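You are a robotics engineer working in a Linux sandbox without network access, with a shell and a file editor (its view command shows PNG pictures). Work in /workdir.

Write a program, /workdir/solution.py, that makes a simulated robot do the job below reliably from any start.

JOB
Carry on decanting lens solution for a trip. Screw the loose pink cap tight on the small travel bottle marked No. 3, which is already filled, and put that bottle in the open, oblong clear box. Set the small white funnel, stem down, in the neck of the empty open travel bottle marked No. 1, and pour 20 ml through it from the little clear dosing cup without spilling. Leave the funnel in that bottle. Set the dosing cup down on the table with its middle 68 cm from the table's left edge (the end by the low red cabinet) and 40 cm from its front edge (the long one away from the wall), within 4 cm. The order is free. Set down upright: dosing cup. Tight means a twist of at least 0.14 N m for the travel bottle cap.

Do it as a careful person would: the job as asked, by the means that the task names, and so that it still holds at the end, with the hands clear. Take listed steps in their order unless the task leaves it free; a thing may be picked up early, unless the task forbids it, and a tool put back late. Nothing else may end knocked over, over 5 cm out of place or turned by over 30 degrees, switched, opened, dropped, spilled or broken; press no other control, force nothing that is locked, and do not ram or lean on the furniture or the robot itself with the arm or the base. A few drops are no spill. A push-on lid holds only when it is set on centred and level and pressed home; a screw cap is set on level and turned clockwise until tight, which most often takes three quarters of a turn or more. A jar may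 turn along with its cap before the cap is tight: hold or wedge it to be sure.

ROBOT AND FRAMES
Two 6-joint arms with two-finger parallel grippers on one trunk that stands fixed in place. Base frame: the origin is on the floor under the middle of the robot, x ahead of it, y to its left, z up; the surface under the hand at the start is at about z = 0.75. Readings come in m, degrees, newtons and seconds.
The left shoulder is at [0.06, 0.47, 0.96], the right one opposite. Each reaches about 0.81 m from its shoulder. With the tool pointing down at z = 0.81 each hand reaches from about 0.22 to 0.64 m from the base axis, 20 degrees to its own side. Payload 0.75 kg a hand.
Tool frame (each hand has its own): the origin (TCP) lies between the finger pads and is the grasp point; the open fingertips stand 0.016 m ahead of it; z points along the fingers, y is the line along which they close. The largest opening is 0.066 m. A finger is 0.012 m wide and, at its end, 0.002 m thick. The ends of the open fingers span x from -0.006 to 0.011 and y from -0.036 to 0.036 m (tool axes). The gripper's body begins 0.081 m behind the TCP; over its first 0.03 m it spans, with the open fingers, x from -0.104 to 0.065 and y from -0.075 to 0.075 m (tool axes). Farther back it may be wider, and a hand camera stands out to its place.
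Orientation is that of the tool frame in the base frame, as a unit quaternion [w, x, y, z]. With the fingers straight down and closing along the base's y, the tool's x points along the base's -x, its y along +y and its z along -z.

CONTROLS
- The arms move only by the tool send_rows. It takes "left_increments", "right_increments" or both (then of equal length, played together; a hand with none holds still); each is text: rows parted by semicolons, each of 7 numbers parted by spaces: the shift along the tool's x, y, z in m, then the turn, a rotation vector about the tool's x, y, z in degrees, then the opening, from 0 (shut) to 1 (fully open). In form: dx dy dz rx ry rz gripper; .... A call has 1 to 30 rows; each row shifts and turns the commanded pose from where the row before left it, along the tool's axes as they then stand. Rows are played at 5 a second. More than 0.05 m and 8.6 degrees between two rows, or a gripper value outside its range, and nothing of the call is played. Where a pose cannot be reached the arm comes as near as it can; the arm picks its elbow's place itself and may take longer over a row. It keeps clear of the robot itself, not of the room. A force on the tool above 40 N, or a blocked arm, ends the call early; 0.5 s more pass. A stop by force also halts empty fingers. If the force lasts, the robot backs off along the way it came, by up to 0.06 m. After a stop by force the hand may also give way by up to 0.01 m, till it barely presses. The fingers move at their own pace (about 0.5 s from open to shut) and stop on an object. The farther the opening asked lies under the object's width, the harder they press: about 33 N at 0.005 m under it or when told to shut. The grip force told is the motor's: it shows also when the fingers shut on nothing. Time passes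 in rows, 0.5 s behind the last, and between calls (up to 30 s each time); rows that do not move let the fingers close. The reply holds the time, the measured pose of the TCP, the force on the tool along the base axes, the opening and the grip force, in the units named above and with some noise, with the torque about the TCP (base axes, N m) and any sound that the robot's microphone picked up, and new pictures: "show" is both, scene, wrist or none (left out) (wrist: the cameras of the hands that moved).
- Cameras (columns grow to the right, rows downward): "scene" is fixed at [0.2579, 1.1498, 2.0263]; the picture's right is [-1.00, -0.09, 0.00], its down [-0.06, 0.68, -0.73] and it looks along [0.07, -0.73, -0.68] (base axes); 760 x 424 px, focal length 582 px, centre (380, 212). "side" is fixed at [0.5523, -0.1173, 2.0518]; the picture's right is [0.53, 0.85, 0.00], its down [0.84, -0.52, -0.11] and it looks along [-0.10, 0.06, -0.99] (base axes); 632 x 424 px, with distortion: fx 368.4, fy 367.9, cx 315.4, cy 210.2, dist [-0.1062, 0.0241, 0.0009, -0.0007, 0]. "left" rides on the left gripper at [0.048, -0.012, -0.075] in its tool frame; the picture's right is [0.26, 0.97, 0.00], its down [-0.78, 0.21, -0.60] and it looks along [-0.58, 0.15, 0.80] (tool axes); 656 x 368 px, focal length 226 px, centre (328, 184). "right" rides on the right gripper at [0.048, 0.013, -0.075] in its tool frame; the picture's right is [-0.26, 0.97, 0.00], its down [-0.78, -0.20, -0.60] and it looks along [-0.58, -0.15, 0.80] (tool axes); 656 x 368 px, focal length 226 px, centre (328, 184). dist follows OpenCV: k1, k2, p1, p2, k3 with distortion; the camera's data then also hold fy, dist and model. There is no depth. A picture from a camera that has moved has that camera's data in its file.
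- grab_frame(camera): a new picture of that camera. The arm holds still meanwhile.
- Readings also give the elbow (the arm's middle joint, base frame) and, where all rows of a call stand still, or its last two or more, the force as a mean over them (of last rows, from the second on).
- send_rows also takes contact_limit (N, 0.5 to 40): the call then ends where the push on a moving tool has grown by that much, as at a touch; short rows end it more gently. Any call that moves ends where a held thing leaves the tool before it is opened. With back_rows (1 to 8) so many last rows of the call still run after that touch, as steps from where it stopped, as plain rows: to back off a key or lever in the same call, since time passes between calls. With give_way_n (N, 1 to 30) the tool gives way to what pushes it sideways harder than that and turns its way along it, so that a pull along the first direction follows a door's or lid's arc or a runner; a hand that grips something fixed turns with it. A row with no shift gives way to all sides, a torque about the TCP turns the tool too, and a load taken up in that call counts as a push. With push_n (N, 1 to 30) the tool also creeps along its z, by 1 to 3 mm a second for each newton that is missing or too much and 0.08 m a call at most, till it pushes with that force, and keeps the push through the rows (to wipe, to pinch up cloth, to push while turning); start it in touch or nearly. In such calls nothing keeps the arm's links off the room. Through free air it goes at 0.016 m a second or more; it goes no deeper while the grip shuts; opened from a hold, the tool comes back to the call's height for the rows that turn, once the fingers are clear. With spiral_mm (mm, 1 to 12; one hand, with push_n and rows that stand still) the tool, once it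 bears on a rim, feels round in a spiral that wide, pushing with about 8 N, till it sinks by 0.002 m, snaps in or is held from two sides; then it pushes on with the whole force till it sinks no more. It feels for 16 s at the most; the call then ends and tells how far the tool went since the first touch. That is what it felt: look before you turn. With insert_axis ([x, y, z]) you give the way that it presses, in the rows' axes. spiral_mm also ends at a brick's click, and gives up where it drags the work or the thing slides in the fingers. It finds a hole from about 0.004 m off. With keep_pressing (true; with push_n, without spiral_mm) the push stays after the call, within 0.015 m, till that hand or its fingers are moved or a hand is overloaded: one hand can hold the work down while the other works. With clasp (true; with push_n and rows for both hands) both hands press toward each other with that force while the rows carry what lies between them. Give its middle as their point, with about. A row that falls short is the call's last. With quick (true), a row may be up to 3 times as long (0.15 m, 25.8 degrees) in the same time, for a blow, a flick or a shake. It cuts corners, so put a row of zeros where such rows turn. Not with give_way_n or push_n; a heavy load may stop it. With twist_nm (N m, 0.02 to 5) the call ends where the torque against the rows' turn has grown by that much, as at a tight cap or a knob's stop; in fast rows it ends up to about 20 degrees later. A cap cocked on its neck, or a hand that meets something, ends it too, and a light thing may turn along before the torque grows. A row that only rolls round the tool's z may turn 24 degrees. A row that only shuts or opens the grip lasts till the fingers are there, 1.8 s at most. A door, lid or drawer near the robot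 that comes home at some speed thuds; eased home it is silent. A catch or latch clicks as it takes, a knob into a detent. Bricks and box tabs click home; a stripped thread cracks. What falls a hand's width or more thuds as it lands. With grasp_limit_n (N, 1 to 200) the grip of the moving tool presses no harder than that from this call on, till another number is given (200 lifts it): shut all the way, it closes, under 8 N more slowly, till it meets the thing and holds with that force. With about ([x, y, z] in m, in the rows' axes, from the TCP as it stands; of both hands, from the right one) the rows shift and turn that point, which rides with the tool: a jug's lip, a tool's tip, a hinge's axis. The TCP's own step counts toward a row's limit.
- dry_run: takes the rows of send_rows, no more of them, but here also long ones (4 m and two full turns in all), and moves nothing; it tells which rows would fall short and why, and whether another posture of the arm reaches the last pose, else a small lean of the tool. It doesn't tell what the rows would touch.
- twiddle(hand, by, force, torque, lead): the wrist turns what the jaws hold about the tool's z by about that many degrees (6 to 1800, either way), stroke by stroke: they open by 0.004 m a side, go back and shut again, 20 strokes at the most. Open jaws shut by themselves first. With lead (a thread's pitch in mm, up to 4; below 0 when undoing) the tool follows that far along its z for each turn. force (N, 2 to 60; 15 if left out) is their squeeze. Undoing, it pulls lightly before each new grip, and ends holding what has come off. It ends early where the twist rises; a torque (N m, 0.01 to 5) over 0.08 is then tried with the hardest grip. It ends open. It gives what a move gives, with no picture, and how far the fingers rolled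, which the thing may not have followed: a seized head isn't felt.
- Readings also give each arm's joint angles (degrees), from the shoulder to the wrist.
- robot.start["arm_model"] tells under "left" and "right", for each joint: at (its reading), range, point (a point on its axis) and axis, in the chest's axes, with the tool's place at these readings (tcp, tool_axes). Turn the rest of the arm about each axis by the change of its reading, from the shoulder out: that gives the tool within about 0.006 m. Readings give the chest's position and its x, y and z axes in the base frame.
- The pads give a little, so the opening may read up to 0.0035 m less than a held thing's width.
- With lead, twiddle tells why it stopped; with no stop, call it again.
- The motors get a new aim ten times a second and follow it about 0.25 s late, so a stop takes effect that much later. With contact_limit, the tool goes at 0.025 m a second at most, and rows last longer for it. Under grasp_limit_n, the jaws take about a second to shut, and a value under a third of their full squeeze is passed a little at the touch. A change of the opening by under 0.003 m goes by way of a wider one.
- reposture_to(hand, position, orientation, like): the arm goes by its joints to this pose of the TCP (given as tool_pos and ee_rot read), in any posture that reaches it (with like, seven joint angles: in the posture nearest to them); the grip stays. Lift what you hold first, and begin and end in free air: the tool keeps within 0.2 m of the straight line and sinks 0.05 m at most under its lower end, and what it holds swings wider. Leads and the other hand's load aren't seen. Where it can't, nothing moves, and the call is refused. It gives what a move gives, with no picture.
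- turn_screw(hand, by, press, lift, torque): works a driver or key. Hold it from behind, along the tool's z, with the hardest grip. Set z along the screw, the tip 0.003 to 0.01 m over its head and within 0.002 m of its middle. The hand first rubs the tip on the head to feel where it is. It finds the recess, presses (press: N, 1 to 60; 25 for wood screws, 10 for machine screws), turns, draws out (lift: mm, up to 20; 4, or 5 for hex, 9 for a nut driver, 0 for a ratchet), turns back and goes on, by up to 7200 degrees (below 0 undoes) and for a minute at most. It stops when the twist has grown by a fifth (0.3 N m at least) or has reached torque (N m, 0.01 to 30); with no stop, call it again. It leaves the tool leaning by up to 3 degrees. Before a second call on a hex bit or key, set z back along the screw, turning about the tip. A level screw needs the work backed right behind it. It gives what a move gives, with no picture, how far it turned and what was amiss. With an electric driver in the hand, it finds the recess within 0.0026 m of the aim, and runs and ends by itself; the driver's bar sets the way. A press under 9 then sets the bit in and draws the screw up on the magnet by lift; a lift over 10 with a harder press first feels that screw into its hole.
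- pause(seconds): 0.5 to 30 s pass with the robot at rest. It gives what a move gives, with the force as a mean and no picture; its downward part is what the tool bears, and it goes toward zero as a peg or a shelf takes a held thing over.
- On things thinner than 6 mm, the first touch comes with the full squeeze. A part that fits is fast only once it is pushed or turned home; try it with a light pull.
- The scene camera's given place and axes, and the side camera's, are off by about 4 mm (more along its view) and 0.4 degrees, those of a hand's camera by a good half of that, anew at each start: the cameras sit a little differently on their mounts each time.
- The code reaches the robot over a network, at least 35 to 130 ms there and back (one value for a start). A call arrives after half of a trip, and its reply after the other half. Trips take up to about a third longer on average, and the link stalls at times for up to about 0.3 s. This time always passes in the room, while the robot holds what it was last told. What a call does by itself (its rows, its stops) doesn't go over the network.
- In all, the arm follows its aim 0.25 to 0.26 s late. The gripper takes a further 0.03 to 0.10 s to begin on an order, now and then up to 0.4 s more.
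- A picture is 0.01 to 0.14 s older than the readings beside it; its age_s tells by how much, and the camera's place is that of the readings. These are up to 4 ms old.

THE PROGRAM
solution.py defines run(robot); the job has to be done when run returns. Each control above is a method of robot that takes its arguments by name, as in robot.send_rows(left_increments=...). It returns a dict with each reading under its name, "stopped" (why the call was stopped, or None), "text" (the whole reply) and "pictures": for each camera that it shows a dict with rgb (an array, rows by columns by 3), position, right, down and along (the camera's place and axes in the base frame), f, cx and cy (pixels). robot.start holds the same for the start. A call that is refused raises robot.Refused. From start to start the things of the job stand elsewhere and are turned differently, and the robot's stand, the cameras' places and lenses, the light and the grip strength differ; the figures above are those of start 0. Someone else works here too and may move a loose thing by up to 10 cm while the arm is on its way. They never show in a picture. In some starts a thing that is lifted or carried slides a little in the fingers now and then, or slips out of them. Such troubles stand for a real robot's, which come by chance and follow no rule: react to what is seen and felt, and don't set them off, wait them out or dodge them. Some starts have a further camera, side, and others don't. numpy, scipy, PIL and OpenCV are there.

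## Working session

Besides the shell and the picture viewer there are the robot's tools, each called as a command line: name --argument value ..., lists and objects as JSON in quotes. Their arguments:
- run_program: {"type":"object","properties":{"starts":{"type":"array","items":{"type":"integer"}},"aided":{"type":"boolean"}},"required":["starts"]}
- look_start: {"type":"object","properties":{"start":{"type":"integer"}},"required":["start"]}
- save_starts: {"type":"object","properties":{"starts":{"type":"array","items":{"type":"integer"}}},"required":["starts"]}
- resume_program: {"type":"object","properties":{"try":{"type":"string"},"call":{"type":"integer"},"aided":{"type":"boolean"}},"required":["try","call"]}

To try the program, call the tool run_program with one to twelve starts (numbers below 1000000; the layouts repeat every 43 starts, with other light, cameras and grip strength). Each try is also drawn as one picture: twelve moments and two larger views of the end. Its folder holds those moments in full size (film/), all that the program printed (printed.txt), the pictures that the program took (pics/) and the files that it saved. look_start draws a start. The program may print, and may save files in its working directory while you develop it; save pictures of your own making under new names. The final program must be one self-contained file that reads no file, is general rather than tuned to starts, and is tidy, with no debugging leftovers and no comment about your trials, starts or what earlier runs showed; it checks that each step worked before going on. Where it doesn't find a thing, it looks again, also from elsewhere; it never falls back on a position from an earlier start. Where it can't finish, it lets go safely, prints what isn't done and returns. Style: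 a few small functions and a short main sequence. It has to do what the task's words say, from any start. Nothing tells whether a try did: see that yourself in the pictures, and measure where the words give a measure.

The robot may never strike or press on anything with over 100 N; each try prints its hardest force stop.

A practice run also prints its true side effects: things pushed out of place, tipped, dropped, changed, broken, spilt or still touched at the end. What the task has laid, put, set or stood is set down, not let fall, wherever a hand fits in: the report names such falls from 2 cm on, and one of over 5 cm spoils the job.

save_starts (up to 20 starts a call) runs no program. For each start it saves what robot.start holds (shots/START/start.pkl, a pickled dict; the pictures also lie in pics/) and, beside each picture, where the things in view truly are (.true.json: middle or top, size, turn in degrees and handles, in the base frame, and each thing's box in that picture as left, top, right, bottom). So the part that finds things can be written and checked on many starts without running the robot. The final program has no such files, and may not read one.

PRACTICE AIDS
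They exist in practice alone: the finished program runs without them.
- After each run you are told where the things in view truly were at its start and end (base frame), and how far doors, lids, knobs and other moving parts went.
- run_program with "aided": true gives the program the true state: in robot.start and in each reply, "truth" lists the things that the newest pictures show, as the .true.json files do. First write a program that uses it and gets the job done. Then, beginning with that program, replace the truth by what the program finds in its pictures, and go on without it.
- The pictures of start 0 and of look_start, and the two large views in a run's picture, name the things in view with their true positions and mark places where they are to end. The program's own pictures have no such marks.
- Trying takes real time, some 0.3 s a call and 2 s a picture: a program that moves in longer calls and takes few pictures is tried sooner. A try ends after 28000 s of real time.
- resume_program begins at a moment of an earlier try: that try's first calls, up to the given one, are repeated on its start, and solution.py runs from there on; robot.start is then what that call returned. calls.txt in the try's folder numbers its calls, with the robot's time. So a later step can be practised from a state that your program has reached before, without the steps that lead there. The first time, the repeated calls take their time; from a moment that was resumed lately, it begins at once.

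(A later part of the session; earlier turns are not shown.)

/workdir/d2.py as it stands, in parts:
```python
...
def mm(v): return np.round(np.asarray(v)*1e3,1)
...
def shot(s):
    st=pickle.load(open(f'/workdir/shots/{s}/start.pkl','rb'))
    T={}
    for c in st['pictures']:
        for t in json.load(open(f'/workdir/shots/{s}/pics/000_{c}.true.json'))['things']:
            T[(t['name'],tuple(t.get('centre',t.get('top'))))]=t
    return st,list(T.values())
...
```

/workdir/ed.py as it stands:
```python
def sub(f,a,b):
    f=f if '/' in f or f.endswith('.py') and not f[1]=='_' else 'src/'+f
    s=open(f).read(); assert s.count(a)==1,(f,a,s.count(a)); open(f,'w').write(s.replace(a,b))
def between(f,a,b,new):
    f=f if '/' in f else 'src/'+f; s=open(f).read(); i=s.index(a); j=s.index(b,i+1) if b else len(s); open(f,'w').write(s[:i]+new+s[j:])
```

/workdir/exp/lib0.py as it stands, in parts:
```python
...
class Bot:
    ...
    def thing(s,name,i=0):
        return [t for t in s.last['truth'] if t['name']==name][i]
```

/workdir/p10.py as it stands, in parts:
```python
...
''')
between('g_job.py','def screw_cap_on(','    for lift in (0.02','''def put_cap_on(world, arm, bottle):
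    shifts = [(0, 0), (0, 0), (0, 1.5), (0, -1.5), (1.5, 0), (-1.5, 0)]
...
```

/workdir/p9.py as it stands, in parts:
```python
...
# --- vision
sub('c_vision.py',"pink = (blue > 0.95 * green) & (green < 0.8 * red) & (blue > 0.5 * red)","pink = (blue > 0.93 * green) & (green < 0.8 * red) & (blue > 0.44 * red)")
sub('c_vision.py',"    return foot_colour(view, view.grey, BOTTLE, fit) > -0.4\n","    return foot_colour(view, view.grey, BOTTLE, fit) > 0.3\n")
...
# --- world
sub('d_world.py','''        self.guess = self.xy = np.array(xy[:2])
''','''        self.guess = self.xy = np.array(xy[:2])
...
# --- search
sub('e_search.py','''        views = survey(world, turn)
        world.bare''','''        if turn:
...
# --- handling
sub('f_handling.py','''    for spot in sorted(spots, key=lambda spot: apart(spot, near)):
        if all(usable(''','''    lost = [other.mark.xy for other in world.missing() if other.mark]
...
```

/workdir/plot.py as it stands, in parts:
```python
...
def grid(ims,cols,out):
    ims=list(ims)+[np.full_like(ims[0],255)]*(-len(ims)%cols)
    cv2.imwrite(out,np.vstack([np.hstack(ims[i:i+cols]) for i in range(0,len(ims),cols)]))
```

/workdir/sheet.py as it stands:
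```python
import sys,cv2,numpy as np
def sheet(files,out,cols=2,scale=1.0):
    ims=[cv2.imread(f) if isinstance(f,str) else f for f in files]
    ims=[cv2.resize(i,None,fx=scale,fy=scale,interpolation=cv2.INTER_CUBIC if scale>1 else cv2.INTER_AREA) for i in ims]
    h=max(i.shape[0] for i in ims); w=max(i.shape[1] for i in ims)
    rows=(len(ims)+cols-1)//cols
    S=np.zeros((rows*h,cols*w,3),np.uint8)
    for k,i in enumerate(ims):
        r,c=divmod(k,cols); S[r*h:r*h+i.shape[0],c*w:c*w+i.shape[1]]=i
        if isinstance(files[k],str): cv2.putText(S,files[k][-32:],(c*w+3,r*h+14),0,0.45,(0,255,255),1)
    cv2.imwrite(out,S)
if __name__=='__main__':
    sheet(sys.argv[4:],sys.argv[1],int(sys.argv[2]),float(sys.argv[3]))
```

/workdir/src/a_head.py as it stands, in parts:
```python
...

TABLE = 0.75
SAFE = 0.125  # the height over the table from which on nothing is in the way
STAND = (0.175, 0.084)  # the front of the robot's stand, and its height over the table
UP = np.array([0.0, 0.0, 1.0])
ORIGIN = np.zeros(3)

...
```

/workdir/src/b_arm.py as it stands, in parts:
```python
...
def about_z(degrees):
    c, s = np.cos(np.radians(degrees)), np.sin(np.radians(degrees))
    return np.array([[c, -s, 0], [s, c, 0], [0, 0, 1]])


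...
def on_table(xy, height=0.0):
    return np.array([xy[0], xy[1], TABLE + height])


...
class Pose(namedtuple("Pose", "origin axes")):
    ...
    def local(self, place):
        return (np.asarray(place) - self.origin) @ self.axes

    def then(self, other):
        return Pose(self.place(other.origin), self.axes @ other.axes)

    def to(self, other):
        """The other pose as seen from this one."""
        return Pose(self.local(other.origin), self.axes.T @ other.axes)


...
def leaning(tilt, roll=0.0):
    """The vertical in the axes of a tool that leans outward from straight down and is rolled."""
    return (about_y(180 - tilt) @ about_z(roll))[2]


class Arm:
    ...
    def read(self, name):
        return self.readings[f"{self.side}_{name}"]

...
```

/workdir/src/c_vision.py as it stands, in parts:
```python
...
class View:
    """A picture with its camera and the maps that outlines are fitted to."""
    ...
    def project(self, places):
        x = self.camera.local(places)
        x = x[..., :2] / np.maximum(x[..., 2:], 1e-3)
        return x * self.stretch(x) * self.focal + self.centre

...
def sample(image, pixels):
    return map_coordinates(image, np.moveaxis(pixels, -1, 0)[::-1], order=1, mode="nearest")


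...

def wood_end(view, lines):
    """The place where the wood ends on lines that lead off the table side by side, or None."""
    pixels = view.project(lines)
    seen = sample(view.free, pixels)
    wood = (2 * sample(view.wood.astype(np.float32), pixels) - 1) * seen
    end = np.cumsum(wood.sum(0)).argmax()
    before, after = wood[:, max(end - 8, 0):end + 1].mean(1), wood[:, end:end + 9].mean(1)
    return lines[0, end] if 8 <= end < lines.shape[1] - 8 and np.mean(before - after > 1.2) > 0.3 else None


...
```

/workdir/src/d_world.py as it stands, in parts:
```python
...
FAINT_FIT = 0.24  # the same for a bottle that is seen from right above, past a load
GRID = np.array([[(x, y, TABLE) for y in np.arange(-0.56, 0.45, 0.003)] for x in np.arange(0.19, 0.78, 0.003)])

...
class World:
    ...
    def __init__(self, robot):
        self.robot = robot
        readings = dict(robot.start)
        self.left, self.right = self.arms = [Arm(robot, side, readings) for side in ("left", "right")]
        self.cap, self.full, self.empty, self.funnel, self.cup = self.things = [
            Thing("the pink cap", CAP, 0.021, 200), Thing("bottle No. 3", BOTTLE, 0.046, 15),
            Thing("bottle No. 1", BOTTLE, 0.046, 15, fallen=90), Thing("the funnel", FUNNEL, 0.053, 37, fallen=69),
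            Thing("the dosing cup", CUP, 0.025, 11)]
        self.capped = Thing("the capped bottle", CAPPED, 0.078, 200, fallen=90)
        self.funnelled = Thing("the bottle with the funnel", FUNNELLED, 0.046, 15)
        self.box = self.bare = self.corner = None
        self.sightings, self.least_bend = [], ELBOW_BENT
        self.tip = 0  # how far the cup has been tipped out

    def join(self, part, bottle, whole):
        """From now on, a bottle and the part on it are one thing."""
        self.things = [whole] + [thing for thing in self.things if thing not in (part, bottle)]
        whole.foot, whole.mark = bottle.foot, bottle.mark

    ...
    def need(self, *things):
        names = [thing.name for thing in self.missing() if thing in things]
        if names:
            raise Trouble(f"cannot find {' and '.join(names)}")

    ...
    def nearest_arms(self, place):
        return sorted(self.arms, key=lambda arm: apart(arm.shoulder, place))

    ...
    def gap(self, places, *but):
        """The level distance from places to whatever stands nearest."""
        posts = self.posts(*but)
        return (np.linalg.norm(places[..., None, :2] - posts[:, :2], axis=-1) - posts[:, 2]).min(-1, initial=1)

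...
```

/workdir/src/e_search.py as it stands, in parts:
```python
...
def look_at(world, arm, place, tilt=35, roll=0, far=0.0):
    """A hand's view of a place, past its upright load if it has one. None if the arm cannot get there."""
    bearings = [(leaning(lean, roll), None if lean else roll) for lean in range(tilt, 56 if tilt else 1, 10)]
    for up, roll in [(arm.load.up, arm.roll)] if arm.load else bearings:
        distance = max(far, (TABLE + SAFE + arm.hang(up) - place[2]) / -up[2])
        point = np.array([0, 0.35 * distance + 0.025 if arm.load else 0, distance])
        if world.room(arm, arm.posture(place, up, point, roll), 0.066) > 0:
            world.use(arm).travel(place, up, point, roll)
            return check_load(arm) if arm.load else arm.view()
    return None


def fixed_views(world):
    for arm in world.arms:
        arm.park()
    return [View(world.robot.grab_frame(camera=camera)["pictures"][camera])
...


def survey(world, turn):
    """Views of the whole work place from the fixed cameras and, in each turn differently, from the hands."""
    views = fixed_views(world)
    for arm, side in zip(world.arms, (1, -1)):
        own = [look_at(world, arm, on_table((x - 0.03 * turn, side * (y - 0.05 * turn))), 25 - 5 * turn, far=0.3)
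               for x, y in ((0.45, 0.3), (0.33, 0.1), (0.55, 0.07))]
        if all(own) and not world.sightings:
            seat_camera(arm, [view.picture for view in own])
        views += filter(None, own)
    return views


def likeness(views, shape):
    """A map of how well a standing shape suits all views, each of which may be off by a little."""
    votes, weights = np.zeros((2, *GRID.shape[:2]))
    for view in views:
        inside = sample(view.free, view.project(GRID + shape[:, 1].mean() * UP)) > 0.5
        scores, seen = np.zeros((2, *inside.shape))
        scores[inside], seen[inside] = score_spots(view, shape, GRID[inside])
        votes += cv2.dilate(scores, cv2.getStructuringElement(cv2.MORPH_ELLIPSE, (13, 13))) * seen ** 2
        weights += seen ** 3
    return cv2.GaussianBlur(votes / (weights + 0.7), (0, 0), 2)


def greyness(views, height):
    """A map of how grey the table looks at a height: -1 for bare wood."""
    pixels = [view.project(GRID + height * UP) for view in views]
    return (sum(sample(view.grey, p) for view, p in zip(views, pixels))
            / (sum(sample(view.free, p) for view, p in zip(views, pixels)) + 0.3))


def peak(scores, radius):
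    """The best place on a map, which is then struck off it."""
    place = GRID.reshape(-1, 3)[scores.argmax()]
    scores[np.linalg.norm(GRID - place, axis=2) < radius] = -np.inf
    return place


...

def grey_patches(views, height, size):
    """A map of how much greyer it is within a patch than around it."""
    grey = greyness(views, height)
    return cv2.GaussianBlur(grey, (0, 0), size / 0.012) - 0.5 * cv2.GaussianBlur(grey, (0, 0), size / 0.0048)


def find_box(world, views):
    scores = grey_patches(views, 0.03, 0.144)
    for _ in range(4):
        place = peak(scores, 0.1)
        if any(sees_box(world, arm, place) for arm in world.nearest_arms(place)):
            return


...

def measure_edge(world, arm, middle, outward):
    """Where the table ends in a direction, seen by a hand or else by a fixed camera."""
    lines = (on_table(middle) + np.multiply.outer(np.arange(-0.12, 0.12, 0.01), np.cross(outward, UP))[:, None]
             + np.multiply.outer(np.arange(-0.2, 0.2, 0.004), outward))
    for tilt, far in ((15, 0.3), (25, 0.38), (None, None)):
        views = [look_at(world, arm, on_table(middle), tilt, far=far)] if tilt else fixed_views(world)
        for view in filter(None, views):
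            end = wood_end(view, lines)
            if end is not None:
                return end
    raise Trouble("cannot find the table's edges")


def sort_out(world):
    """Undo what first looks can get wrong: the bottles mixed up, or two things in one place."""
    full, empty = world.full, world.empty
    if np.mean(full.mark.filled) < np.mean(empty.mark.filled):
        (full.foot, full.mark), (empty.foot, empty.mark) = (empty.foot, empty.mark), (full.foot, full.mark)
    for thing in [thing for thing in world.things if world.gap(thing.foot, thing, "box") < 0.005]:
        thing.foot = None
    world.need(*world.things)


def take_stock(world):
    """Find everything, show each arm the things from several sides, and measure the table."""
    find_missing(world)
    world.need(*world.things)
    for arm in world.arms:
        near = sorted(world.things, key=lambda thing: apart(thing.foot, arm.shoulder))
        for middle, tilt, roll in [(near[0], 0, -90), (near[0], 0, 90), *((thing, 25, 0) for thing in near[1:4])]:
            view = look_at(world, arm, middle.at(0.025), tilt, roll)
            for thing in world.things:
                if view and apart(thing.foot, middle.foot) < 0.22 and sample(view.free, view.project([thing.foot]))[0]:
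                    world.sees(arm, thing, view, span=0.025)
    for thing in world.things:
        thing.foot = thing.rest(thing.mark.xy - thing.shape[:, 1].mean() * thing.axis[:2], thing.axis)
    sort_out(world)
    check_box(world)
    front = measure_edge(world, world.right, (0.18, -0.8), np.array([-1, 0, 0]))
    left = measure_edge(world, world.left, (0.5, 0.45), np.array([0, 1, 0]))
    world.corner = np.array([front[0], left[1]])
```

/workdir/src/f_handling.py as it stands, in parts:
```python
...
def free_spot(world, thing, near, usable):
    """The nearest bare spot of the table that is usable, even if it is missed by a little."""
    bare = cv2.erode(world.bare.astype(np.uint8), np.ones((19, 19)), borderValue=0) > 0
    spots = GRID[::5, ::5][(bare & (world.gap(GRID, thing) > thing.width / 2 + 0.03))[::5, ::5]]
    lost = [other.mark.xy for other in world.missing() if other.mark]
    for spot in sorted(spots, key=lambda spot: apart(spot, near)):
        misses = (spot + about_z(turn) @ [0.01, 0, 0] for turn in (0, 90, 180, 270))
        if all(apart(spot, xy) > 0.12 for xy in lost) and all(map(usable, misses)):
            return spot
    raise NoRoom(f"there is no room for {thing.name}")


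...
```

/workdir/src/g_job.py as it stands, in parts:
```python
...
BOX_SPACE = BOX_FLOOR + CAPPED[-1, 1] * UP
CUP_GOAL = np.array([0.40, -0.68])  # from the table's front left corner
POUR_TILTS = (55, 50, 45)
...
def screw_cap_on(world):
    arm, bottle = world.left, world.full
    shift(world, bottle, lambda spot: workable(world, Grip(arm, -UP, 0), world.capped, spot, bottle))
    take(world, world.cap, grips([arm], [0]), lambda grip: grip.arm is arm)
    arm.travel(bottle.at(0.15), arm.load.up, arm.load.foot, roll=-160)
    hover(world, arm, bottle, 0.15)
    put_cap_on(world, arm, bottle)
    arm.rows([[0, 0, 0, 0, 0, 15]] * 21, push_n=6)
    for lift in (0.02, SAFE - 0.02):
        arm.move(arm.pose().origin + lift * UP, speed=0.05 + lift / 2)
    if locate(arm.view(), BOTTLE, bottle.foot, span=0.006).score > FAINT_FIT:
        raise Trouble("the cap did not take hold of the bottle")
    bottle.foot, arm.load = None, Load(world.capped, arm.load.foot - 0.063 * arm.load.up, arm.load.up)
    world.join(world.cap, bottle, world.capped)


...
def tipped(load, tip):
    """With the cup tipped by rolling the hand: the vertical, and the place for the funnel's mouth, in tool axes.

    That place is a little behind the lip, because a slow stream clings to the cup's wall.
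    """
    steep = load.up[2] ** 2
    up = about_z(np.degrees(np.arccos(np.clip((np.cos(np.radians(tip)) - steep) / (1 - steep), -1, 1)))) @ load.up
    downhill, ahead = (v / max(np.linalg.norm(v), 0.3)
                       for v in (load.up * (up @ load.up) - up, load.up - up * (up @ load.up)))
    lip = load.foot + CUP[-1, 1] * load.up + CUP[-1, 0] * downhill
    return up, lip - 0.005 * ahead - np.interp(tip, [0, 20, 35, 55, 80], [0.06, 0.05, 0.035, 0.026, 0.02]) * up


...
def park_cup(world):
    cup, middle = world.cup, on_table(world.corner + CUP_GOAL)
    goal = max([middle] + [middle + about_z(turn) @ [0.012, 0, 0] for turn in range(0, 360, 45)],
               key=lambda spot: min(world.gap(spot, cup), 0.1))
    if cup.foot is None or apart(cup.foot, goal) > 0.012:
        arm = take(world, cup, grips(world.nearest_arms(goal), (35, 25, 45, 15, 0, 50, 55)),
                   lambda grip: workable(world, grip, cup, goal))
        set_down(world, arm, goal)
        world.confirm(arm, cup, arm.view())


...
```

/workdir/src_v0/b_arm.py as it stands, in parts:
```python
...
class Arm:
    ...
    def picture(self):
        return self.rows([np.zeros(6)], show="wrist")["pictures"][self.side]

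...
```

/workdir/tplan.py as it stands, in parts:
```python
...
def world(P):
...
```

View /workdir/v.png

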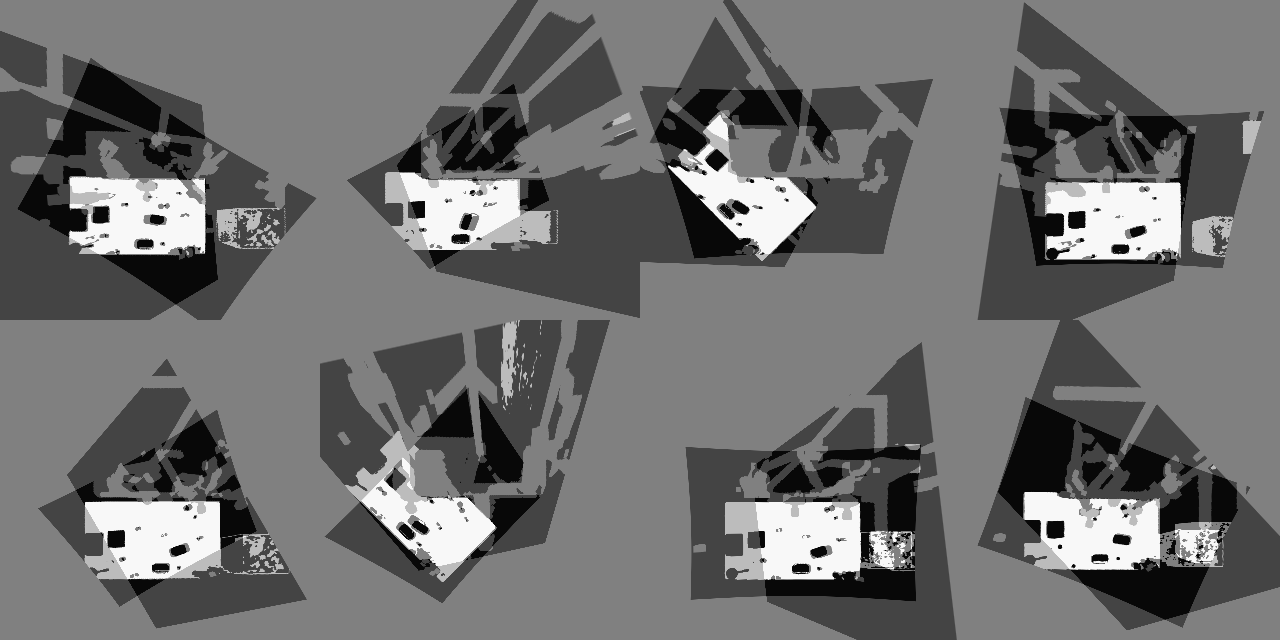

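```bash
cd /workdir && python3 - <<'EOF'
from ed import *
sub('g_job.py','lip - 0.005 * ahead','lip - 0.003 * ahead')
sub('a_head.py','TABLE = 0.75\n','TABLE, TABLE_SIZE = 0.75, (0.77, 1.35)  # its height, and its depth and length\n')
sub('c_vision.py','def wood_end(view, lines):','''def woodiness(view, places):
    """1 where the view shows wood, -1 where it shows something else, and 0 where it shows nothing."""
    return sample((2 * view.wood - 1) * view.free, view.project(places))


def fit_table(views):
    """The table's pose: at its front left corner, with x toward the wall and y to the left."""
    cells = np.dstack([*np.mgrid[-1.6:1.6:321j, -1.6:1.6:321j], np.full((321, 321), TABLE)])
    wood = sum(woodiness(view, cells) for view in views).astype(np.float32)
    depth, length = (round(100 * size) for size in TABLE_SIZE)
    fits = []
    for yaw in np.arange(-80, 80, 0.5):
        turned = cv2.warpAffine(wood, cv2.getRotationMatrix2D((160, 160), -yaw, 1), wood.shape)
        sums = cv2.boxFilter(turned, -1, (length, depth), anchor=(length - 1, 0), normalize=False)
        corner = cells.reshape(-1, 3)[sums.argmax()] + [-0.005, 0.005, 0]
        fits.append((sums.max(), Pose(about_z(yaw) @ corner, about_z(yaw))))
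    return max(fits, key=lambda fit: fit[0])[1]


def wood_end(view, lines):''')
sub('c_vision.py','''    pixels = view.project(lines)
    seen = sample(view.free, pixels)
    wood = (2 * sample(view.wood.astype(np.float32), pixels) - 1) * seen
''','''    wood = woodiness(view, lines)
''')
# world
sub('d_world.py','''GRID = np.array([[(x, y, TABLE) for y in np.arange(-0.56, 0.45, 0.003)] for x in np.arange(0.19, 0.78, 0.003)])''',
'''WORK_PLACE = np.array([[(x, y, 0) for y in np.arange(-1, 0, 0.003)] for x in np.arange(0.02, 0.65, 0.003)])  # on the table''')
sub('d_world.py','''        self.box = self.bare = self.corner = None
''','''        self.box = self.table = None
        self.grid = self.bare = None  # the spots of the work place, and which of them are bare wood
''')
s=open('src/e_search.py').read()
s=s.replace('def likeness(views, shape):','def likeness(grid, views, shape):').replace('def greyness(views, height):','def greyness(grid, views, height):')
s=s.replace('def peak(scores, radius):','def peak(grid, scores, radius):').replace('def grey_patches(views, height, size):','def grey_patches(grid, views, height, size):')
s=s.replace('grey = greyness(views, height)','grey = greyness(grid, views, height)')
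i=s.index('def find_box'); s=s[:i].replace('GRID','grid')+s[i:].replace('GRID','world.grid').replace('grey_patches(views','grey_patches(world.grid, views').replace('peak(scores','peak(world.grid, scores').replace('likeness(views','likeness(world.grid, views').replace('greyness(views','greyness(world.grid, views')
open('src/e_search.py','w').write(s)
sub('f_handling.py','spots = GRID[::5, ::5][(bare & (world.gap(GRID, thing) > thing.width / 2 + 0.03))[::5, ::5]]','spots = world.grid[::5, ::5][(bare & (world.gap(world.grid, thing) > thing.width / 2 + 0.03))[::5, ::5]]')
sub('e_search.py','''    bearings = [(leaning(lean, roll), None if lean else roll) for lean in range(tilt, 56 if tilt else 1, 10)]
''','''    leans = [*range(tilt, 56, 10), *range(tilt - 10, 14, -10), 0] if tilt else [0]
    bearings = [(leaning(lean, roll), None if lean else roll) for lean in leans]
''')
sub('e_search.py','''    views = fixed_views(world)
    for arm, side in zip(world.arms, (1, -1)):
''','''    views = fixed_views(world)
    if world.table is None:
        world.table = fit_table(views)
        world.grid = world.table.place(WORK_PLACE)
    for arm, side in zip(world.arms, (1, -1)):
''')
sub('e_search.py','''               for x, y in ((0.45, 0.3), (0.33, 0.1), (0.55, 0.07))]''','''               for x, y in ((0.36, 0.52), (0.45, 0.3), (0.33, 0.1), (0.55, 0.07))]''')
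between('e_search.py','def measure_edge(','def sort_out(','''def measure_edge(world, outward, spots):
    """Correct the table's place with a hand's close look at one of some spots on an edge, all in the table's axes."""
    across = np.multiply.outer(np.arange(-0.12, 0.12, 0.01), np.cross(outward, UP))[:, None]
    lines = across + np.multiply.outer(np.arange(-0.1, 0.1, 0.004), outward)
    for spot, (tilt, far) in product(spots, ((15, 0.3), (25, 0.38))):
        place = world.table.place(spot)
        if place[0] > STAND[0] + 0.08 or abs(place[1]) > STAND_HALF_WIDTH + 0.08:
            view = look_at(world, world.nearest_arms(place)[0], place, tilt, far=far)
            end = view and wood_end(view, world.table.place(spot + lines))
            if end is not None:
                world.table = world.table.then(Pose(world.table.local(end) * np.abs(outward), np.eye(3)))
                return


''')
sub('a_head.py','''STAND = (0.175, 0.084)  # the front of the robot's stand, and its height over the table
''','''STAND = (0.175, 0.084)  # the front of the robot's stand, and its height over the table
STAND_HALF_WIDTH = 0.62
''')
sub('e_search.py','''    front = measure_edge(world, world.right, (0.18, -0.8), np.array([-1, 0, 0]))
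    left = measure_edge(world, world.left, (0.5, 0.45), np.array([0, 1, 0]))
    world.corner = np.array([front[0], left[1]])''','''    measure_edge(world, [-1, 0, 0], [(0, -y, 0) for y in (0.68, 1.1, 1.2, 0.3, 0.15)])
    measure_edge(world, [0, 1, 0], [(x, 0, 0) for x in (0.33, 0.15)])''')
sub('g_job.py','CUP_GOAL = np.array([0.40, -0.68])','CUP_GOAL = np.array([0.40, -0.68, 0])')
sub('g_job.py','on_table(world.corner + CUP_GOAL)','world.table.place(CUP_GOAL)')
# either hand may turn the cap
sub('g_job.py','''    arm, bottle = world.left, world.full
''','''    world.need(world.full)
    arm, bottle = world.nearest_arms(world.table.place(CAP_SIDE))[0], world.full
''')
EOF
cat > t78.py <<'EOF'
from d2 import *
import os,time
E=[]
for s in sorted(map(int,filter(str.isdigit,os.listdir('shots')))):
    st,T=shot(s); t=[t for t in T if t['name']=='table']
    if not t: continue
    t=t[0]; yaw=t['yaw']+90; true=Pose(np.array(t['top'])+about_z(yaw)@[-0.45,0.47,0],about_z(yaw)); t0=time.time(); row=[]
    for cams in (('scene','side'),('scene',)):
        P=fit_table([View(st['pictures'][c]) for c in cams if c in st['pictures']]); d=true.to(P)
        row.append('%5.1f %s %s'%(np.degrees(np.arctan2(d.axes[1,0],d.axes[0,0])),mm(d.origin[:2]).round().astype(int),mm(d.place(CUP_GOAL)-CUP_GOAL)[:2].round().astype(int)))
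    print(s,' | '.join(row))
print(time.time()-t0)
EOF
python3 t78.py
```

```text
0   0.0 [ 0 -5] [ 0 -5] |   0.0 [ 0 -5] [ 0 -5]
1   0.0 [10 -5] [10 -5] |   0.0 [10 75] [10 75]
2   0.0 [10 -5] [10 -5] |   0.0 [10 -5] [10 -5]
3   0.0 [10 -5] [10 -5] |   0.0 [20 -5] [20 -5]
4   0.0 [10 -5] [10 -5] |   0.0 [20 -5] [20 -5]
5   0.0 [10 -5] [10 -5] |   0.0 [ 10 -25] [ 10 -25]
6   0.0 [10 -5] [10 -5] |   0.0 [10 15] [10 15]
7   0.0 [ 0 -5] [ 0 -5] |   0.0 [0 5] [0 5]
8   0.0 [0 5] [0 5] |   0.0 [ 0 -5] [ 0 -5]
9   0.0 [20 -5] [20 -5] |   0.0 [10  5] [10  5]
10   0.0 [10 -5] [10 -5] |   0.0 [10 -5] [10 -5]
11   0.0 [0 5] [0 5] |   0.0 [ 0 25] [ 0 25]
12   0.0 [ 0 -5] [ 0 -5] |   0.0 [10 -5] [10 -5]
13   0.0 [10 -5] [10 -5] |   0.0 [10 15] [10 15]
14   0.0 [10 -5] [10 -5] |   0.0 [0 5] [0 5]
15   0.0 [10 -5] [10 -5] |   0.0 [30 -5] [30 -5]
16   0.0 [10 -5] [10 -5] |   0.0 [20 -5] [20 -5]
17   0.0 [ 0 15] [ 0 15] |   0.0 [ 0 15] [ 0 15]
18   0.0 [ 0 -5] [ 0 -5] |   0.0 [ 0 -5] [ 0 -5]
19   0.0 [10 -5] [10 -5] |   0.0 [10  5] [10  5]
20   0.0 [10  5] [10  5] |   0.0 [0 5] [0 5]
21   0.0 [ 0 -5] [ 0 -5] |   0.0 [0 5] [0 5]
22   0.0 [ 0 -5] [ 0 -5] |   0.0 [ 0 15] [ 0 15]
23   0.0 [0 5] [0 5] |   0.0 [ 0 -5] [ 0 -5]
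24   0.0 [0 5] [0 5] |   0.0 [ 0 15] [ 0 15]
25   0.0 [10 -5] [10 -5] |   0.0 [10  5] [10  5]
26   0.0 [10 -5] [10 -5] |   6.0 [-92 146] [-23 191]
27   0.0 [10 -5] [10 -5] |   0.0 [ 0 -5] [ 0 -5]
28   0.0 [10 -5] [10 -5] |   0.0 [10 -5] [10 -5]
29   0.0 [10 -5] [10 -5] |   0.0 [ 0 -5] [ 0 -5]
30   0.0 [10 -5] [10 -5] |   0.0 [10 -5] [10 -5]
31   0.0 [10 -5] [10 -5] |   6.5 [-120  274] [-46 324]
32   0.0 [ 0 -5] [ 0 -5] |   8.0 [-146  315] [-56 377]
36   0.0 [0 5] [0 5] |   0.0 [ 0 -5] [ 0 -5]
39   0.0 [0 5] [0 5] |   0.0 [0 5] [0 5]
79   0.0 [ 0 -5] [ 0 -5] |   0.0 [ 0 -5] [ 0 -5]
82   0.0 [ 0 -5] [ 0 -5] |   0.0 [-10  -5] [-10  -5]
122   1.0 [-8 -2] [4 6] |   2.0 [-15 -18] [ 9 -4]
125   0.0 [ 0 -5] [ 0 -5] |   0.0 [ 0 -5] [ 0 -5]
0.44678354263305664
```

```bash
cd /workdir && cat > t79.py <<'EOF'
from d2 import *
ims=[]
for s in (1,26,31,32):
    st,T=shot(s); v=View(st['pictures']['scene']); r,g,b=cv2.split(cv2.GaussianBlur(v.rgb,(0,0),1.2)); hue=g/(r+1)
    t=[t for t in T if t['name']=='table'][0]; P=Pose(np.array(t['top'])+[-0.45,0.47,0],np.eye(3))
    on=v.project(P.place(np.dstack([*np.mgrid[0.02:0.7:0.01,-1.3:-0.02:0.01],np.zeros((68,128))]))); off=v.project(P.place(np.dstack([*np.mgrid[0.0:0.8:0.01,0.05:0.65:0.01],np.zeros((80,60))])))
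    for px in (on,off):
        m=(sample(v.wood*v.free,px)>0.9); print(s,m.sum(),np.percentile(sample(hue,px)[m],[2,20,50,80,98]).round(2),np.percentile(sample(b/(r+1),px)[m],[2,20,50,80,98]).round(2))
    im=v.picture['rgb'][...,::-1].copy(); ims.append(cv2.resize(im,(560,320)))
cv2.imwrite('v.png',np.vstack([np.hstack(ims[:2]),np.hstack(ims[2:])]))
EOF
python3 t79.py
```

```text
1 5762 [0.54 0.57 0.59 0.61 0.66] [0.02 0.05 0.11 0.22 0.36]
1 746 [0.4  0.42 0.44 0.45 0.56] [0.28 0.3  0.31 0.33 0.39]
26 6234 [0.55 0.59 0.6  0.63 0.67] [0.02 0.04 0.1  0.21 0.36]
26 1129 [0.41 0.43 0.45 0.47 0.5 ] [0.29 0.31 0.33 0.35 0.37]
31 5884 [0.54 0.57 0.59 0.61 0.68] [0.01 0.03 0.07 0.19 0.38]
31 920 [0.4  0.41 0.43 0.45 0.49] [0.27 0.28 0.3  0.32 0.35]
32 6077 [0.58 0.61 0.62 0.64 0.68] [0.03 0.05 0.08 0.16 0.32]
32 1158 [0.41 0.44 0.47 0.49 0.52] [0.31 0.34 0.37 0.39 0.42]
```

View /workdir/v.png

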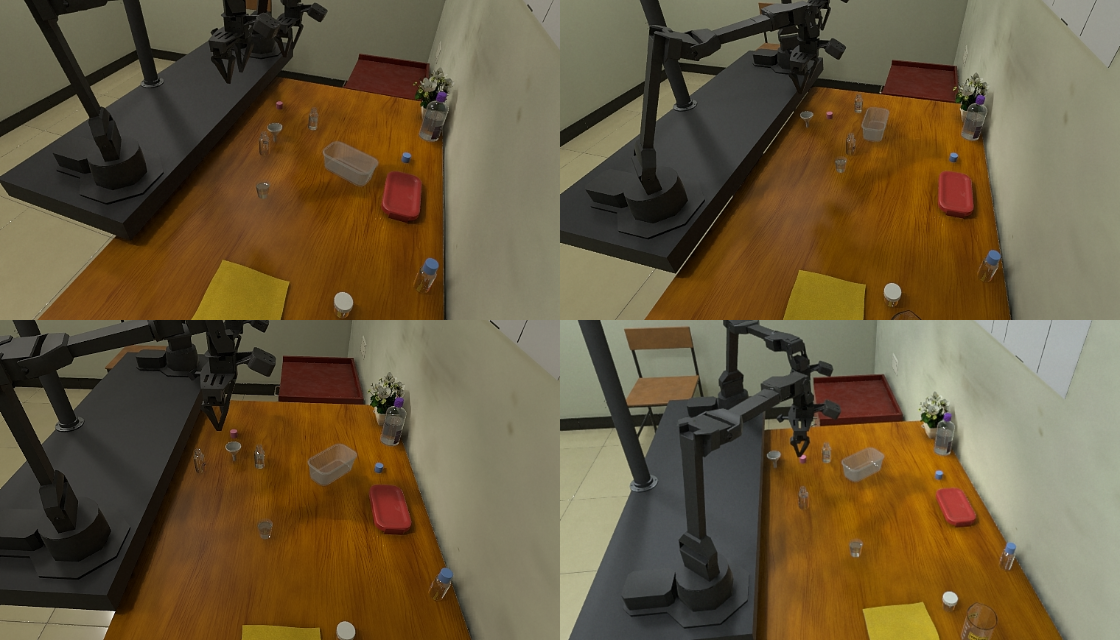

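```bash
cd /workdir; ls; ls src; wc -l src/*; cat build.py
```

```text
build.py
cal.py
cal2.py
crops.py
d2.py
dev.py
ed.py
exp
goes.pkl
lay.py
layouts.pkl
levels.pkl
levels2.pkl
lying.pkl
maps.pkl
moves.py
o.jpg
obs2.pkl
p10.py
p9.py
pics
plot.py
prof.py
px.sh
q1.py
q2.py
q3.py
q4.py
runs
sheet.py
shots
sight18.pkl
solution.py
src
src_bak10
src_bak11
src_bak7
src_bak8
src_bak9
src_v0
src_v1
start0
state.py
summ.py
summ.sh
t1.py
t10.py
t11.py
t12.py
t13.py
t14.py
t15.py
t16.py
t17.py
t18.py
t19.py
t2.py
t20.py
t21.py
t22.py
t23.py
t24.py
t25.py
t26.py
t27.py
t28.py
t29.py
t3.py
t30.py
t31.py
t32.py
t33.py
t34.py
t35.py
t36.py
t37.py
t38.py
t39.py
t4.py
t40.py
t41.py
t42.py
t43.py
t44.py
t45.py
t46.py
t47.py
t48.py
t49.py
t5.py
t50.py
t51.py
t52.py
t53.py
t54.py
t55.py
t56.py
t57.py
t58.py
t6.py
t63.py
t64.py
t65.py
t66.py
t67.py
t68.py
t69.py
t7.py
t70.py
t71.py
t72.py
t73.py
t74.py
t75.py
t76.py
t77.py
t78.py
t79.py
t8.py
t9.py
tips.py
tp_new.txt
tplan.py
tr.sh
v
v.png
wood.py
a_head.py
b_arm.py
c_vision.py
d_world.py
e_search.py
f_handling.py
g_job.py
   45 src/a_head.py
  309 src/b_arm.py
  286 src/c_vision.py
  164 src/d_world.py
  250 src/e_search.py
  217 src/f_handling.py
  249 src/g_job.py
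 1520 total
import sys,glob
parts=sorted(glob.glob('/workdir/src/*.py'))
args=sys.argv[1:]
s='\n\n'.join(open(p).read().rstrip()+'\n' for p in parts)
for a in args:
    if a!='final': s+='\n\n'+open(f'/workdir/exp/{a}.py').read()
if 'final' not in args: s+=open('/workdir/exp/devwrap.py').read()
compile(s,'solution.py','exec')
open('/workdir/solution.py','w').write(s); print(len(s.splitlines()),'lines')
```

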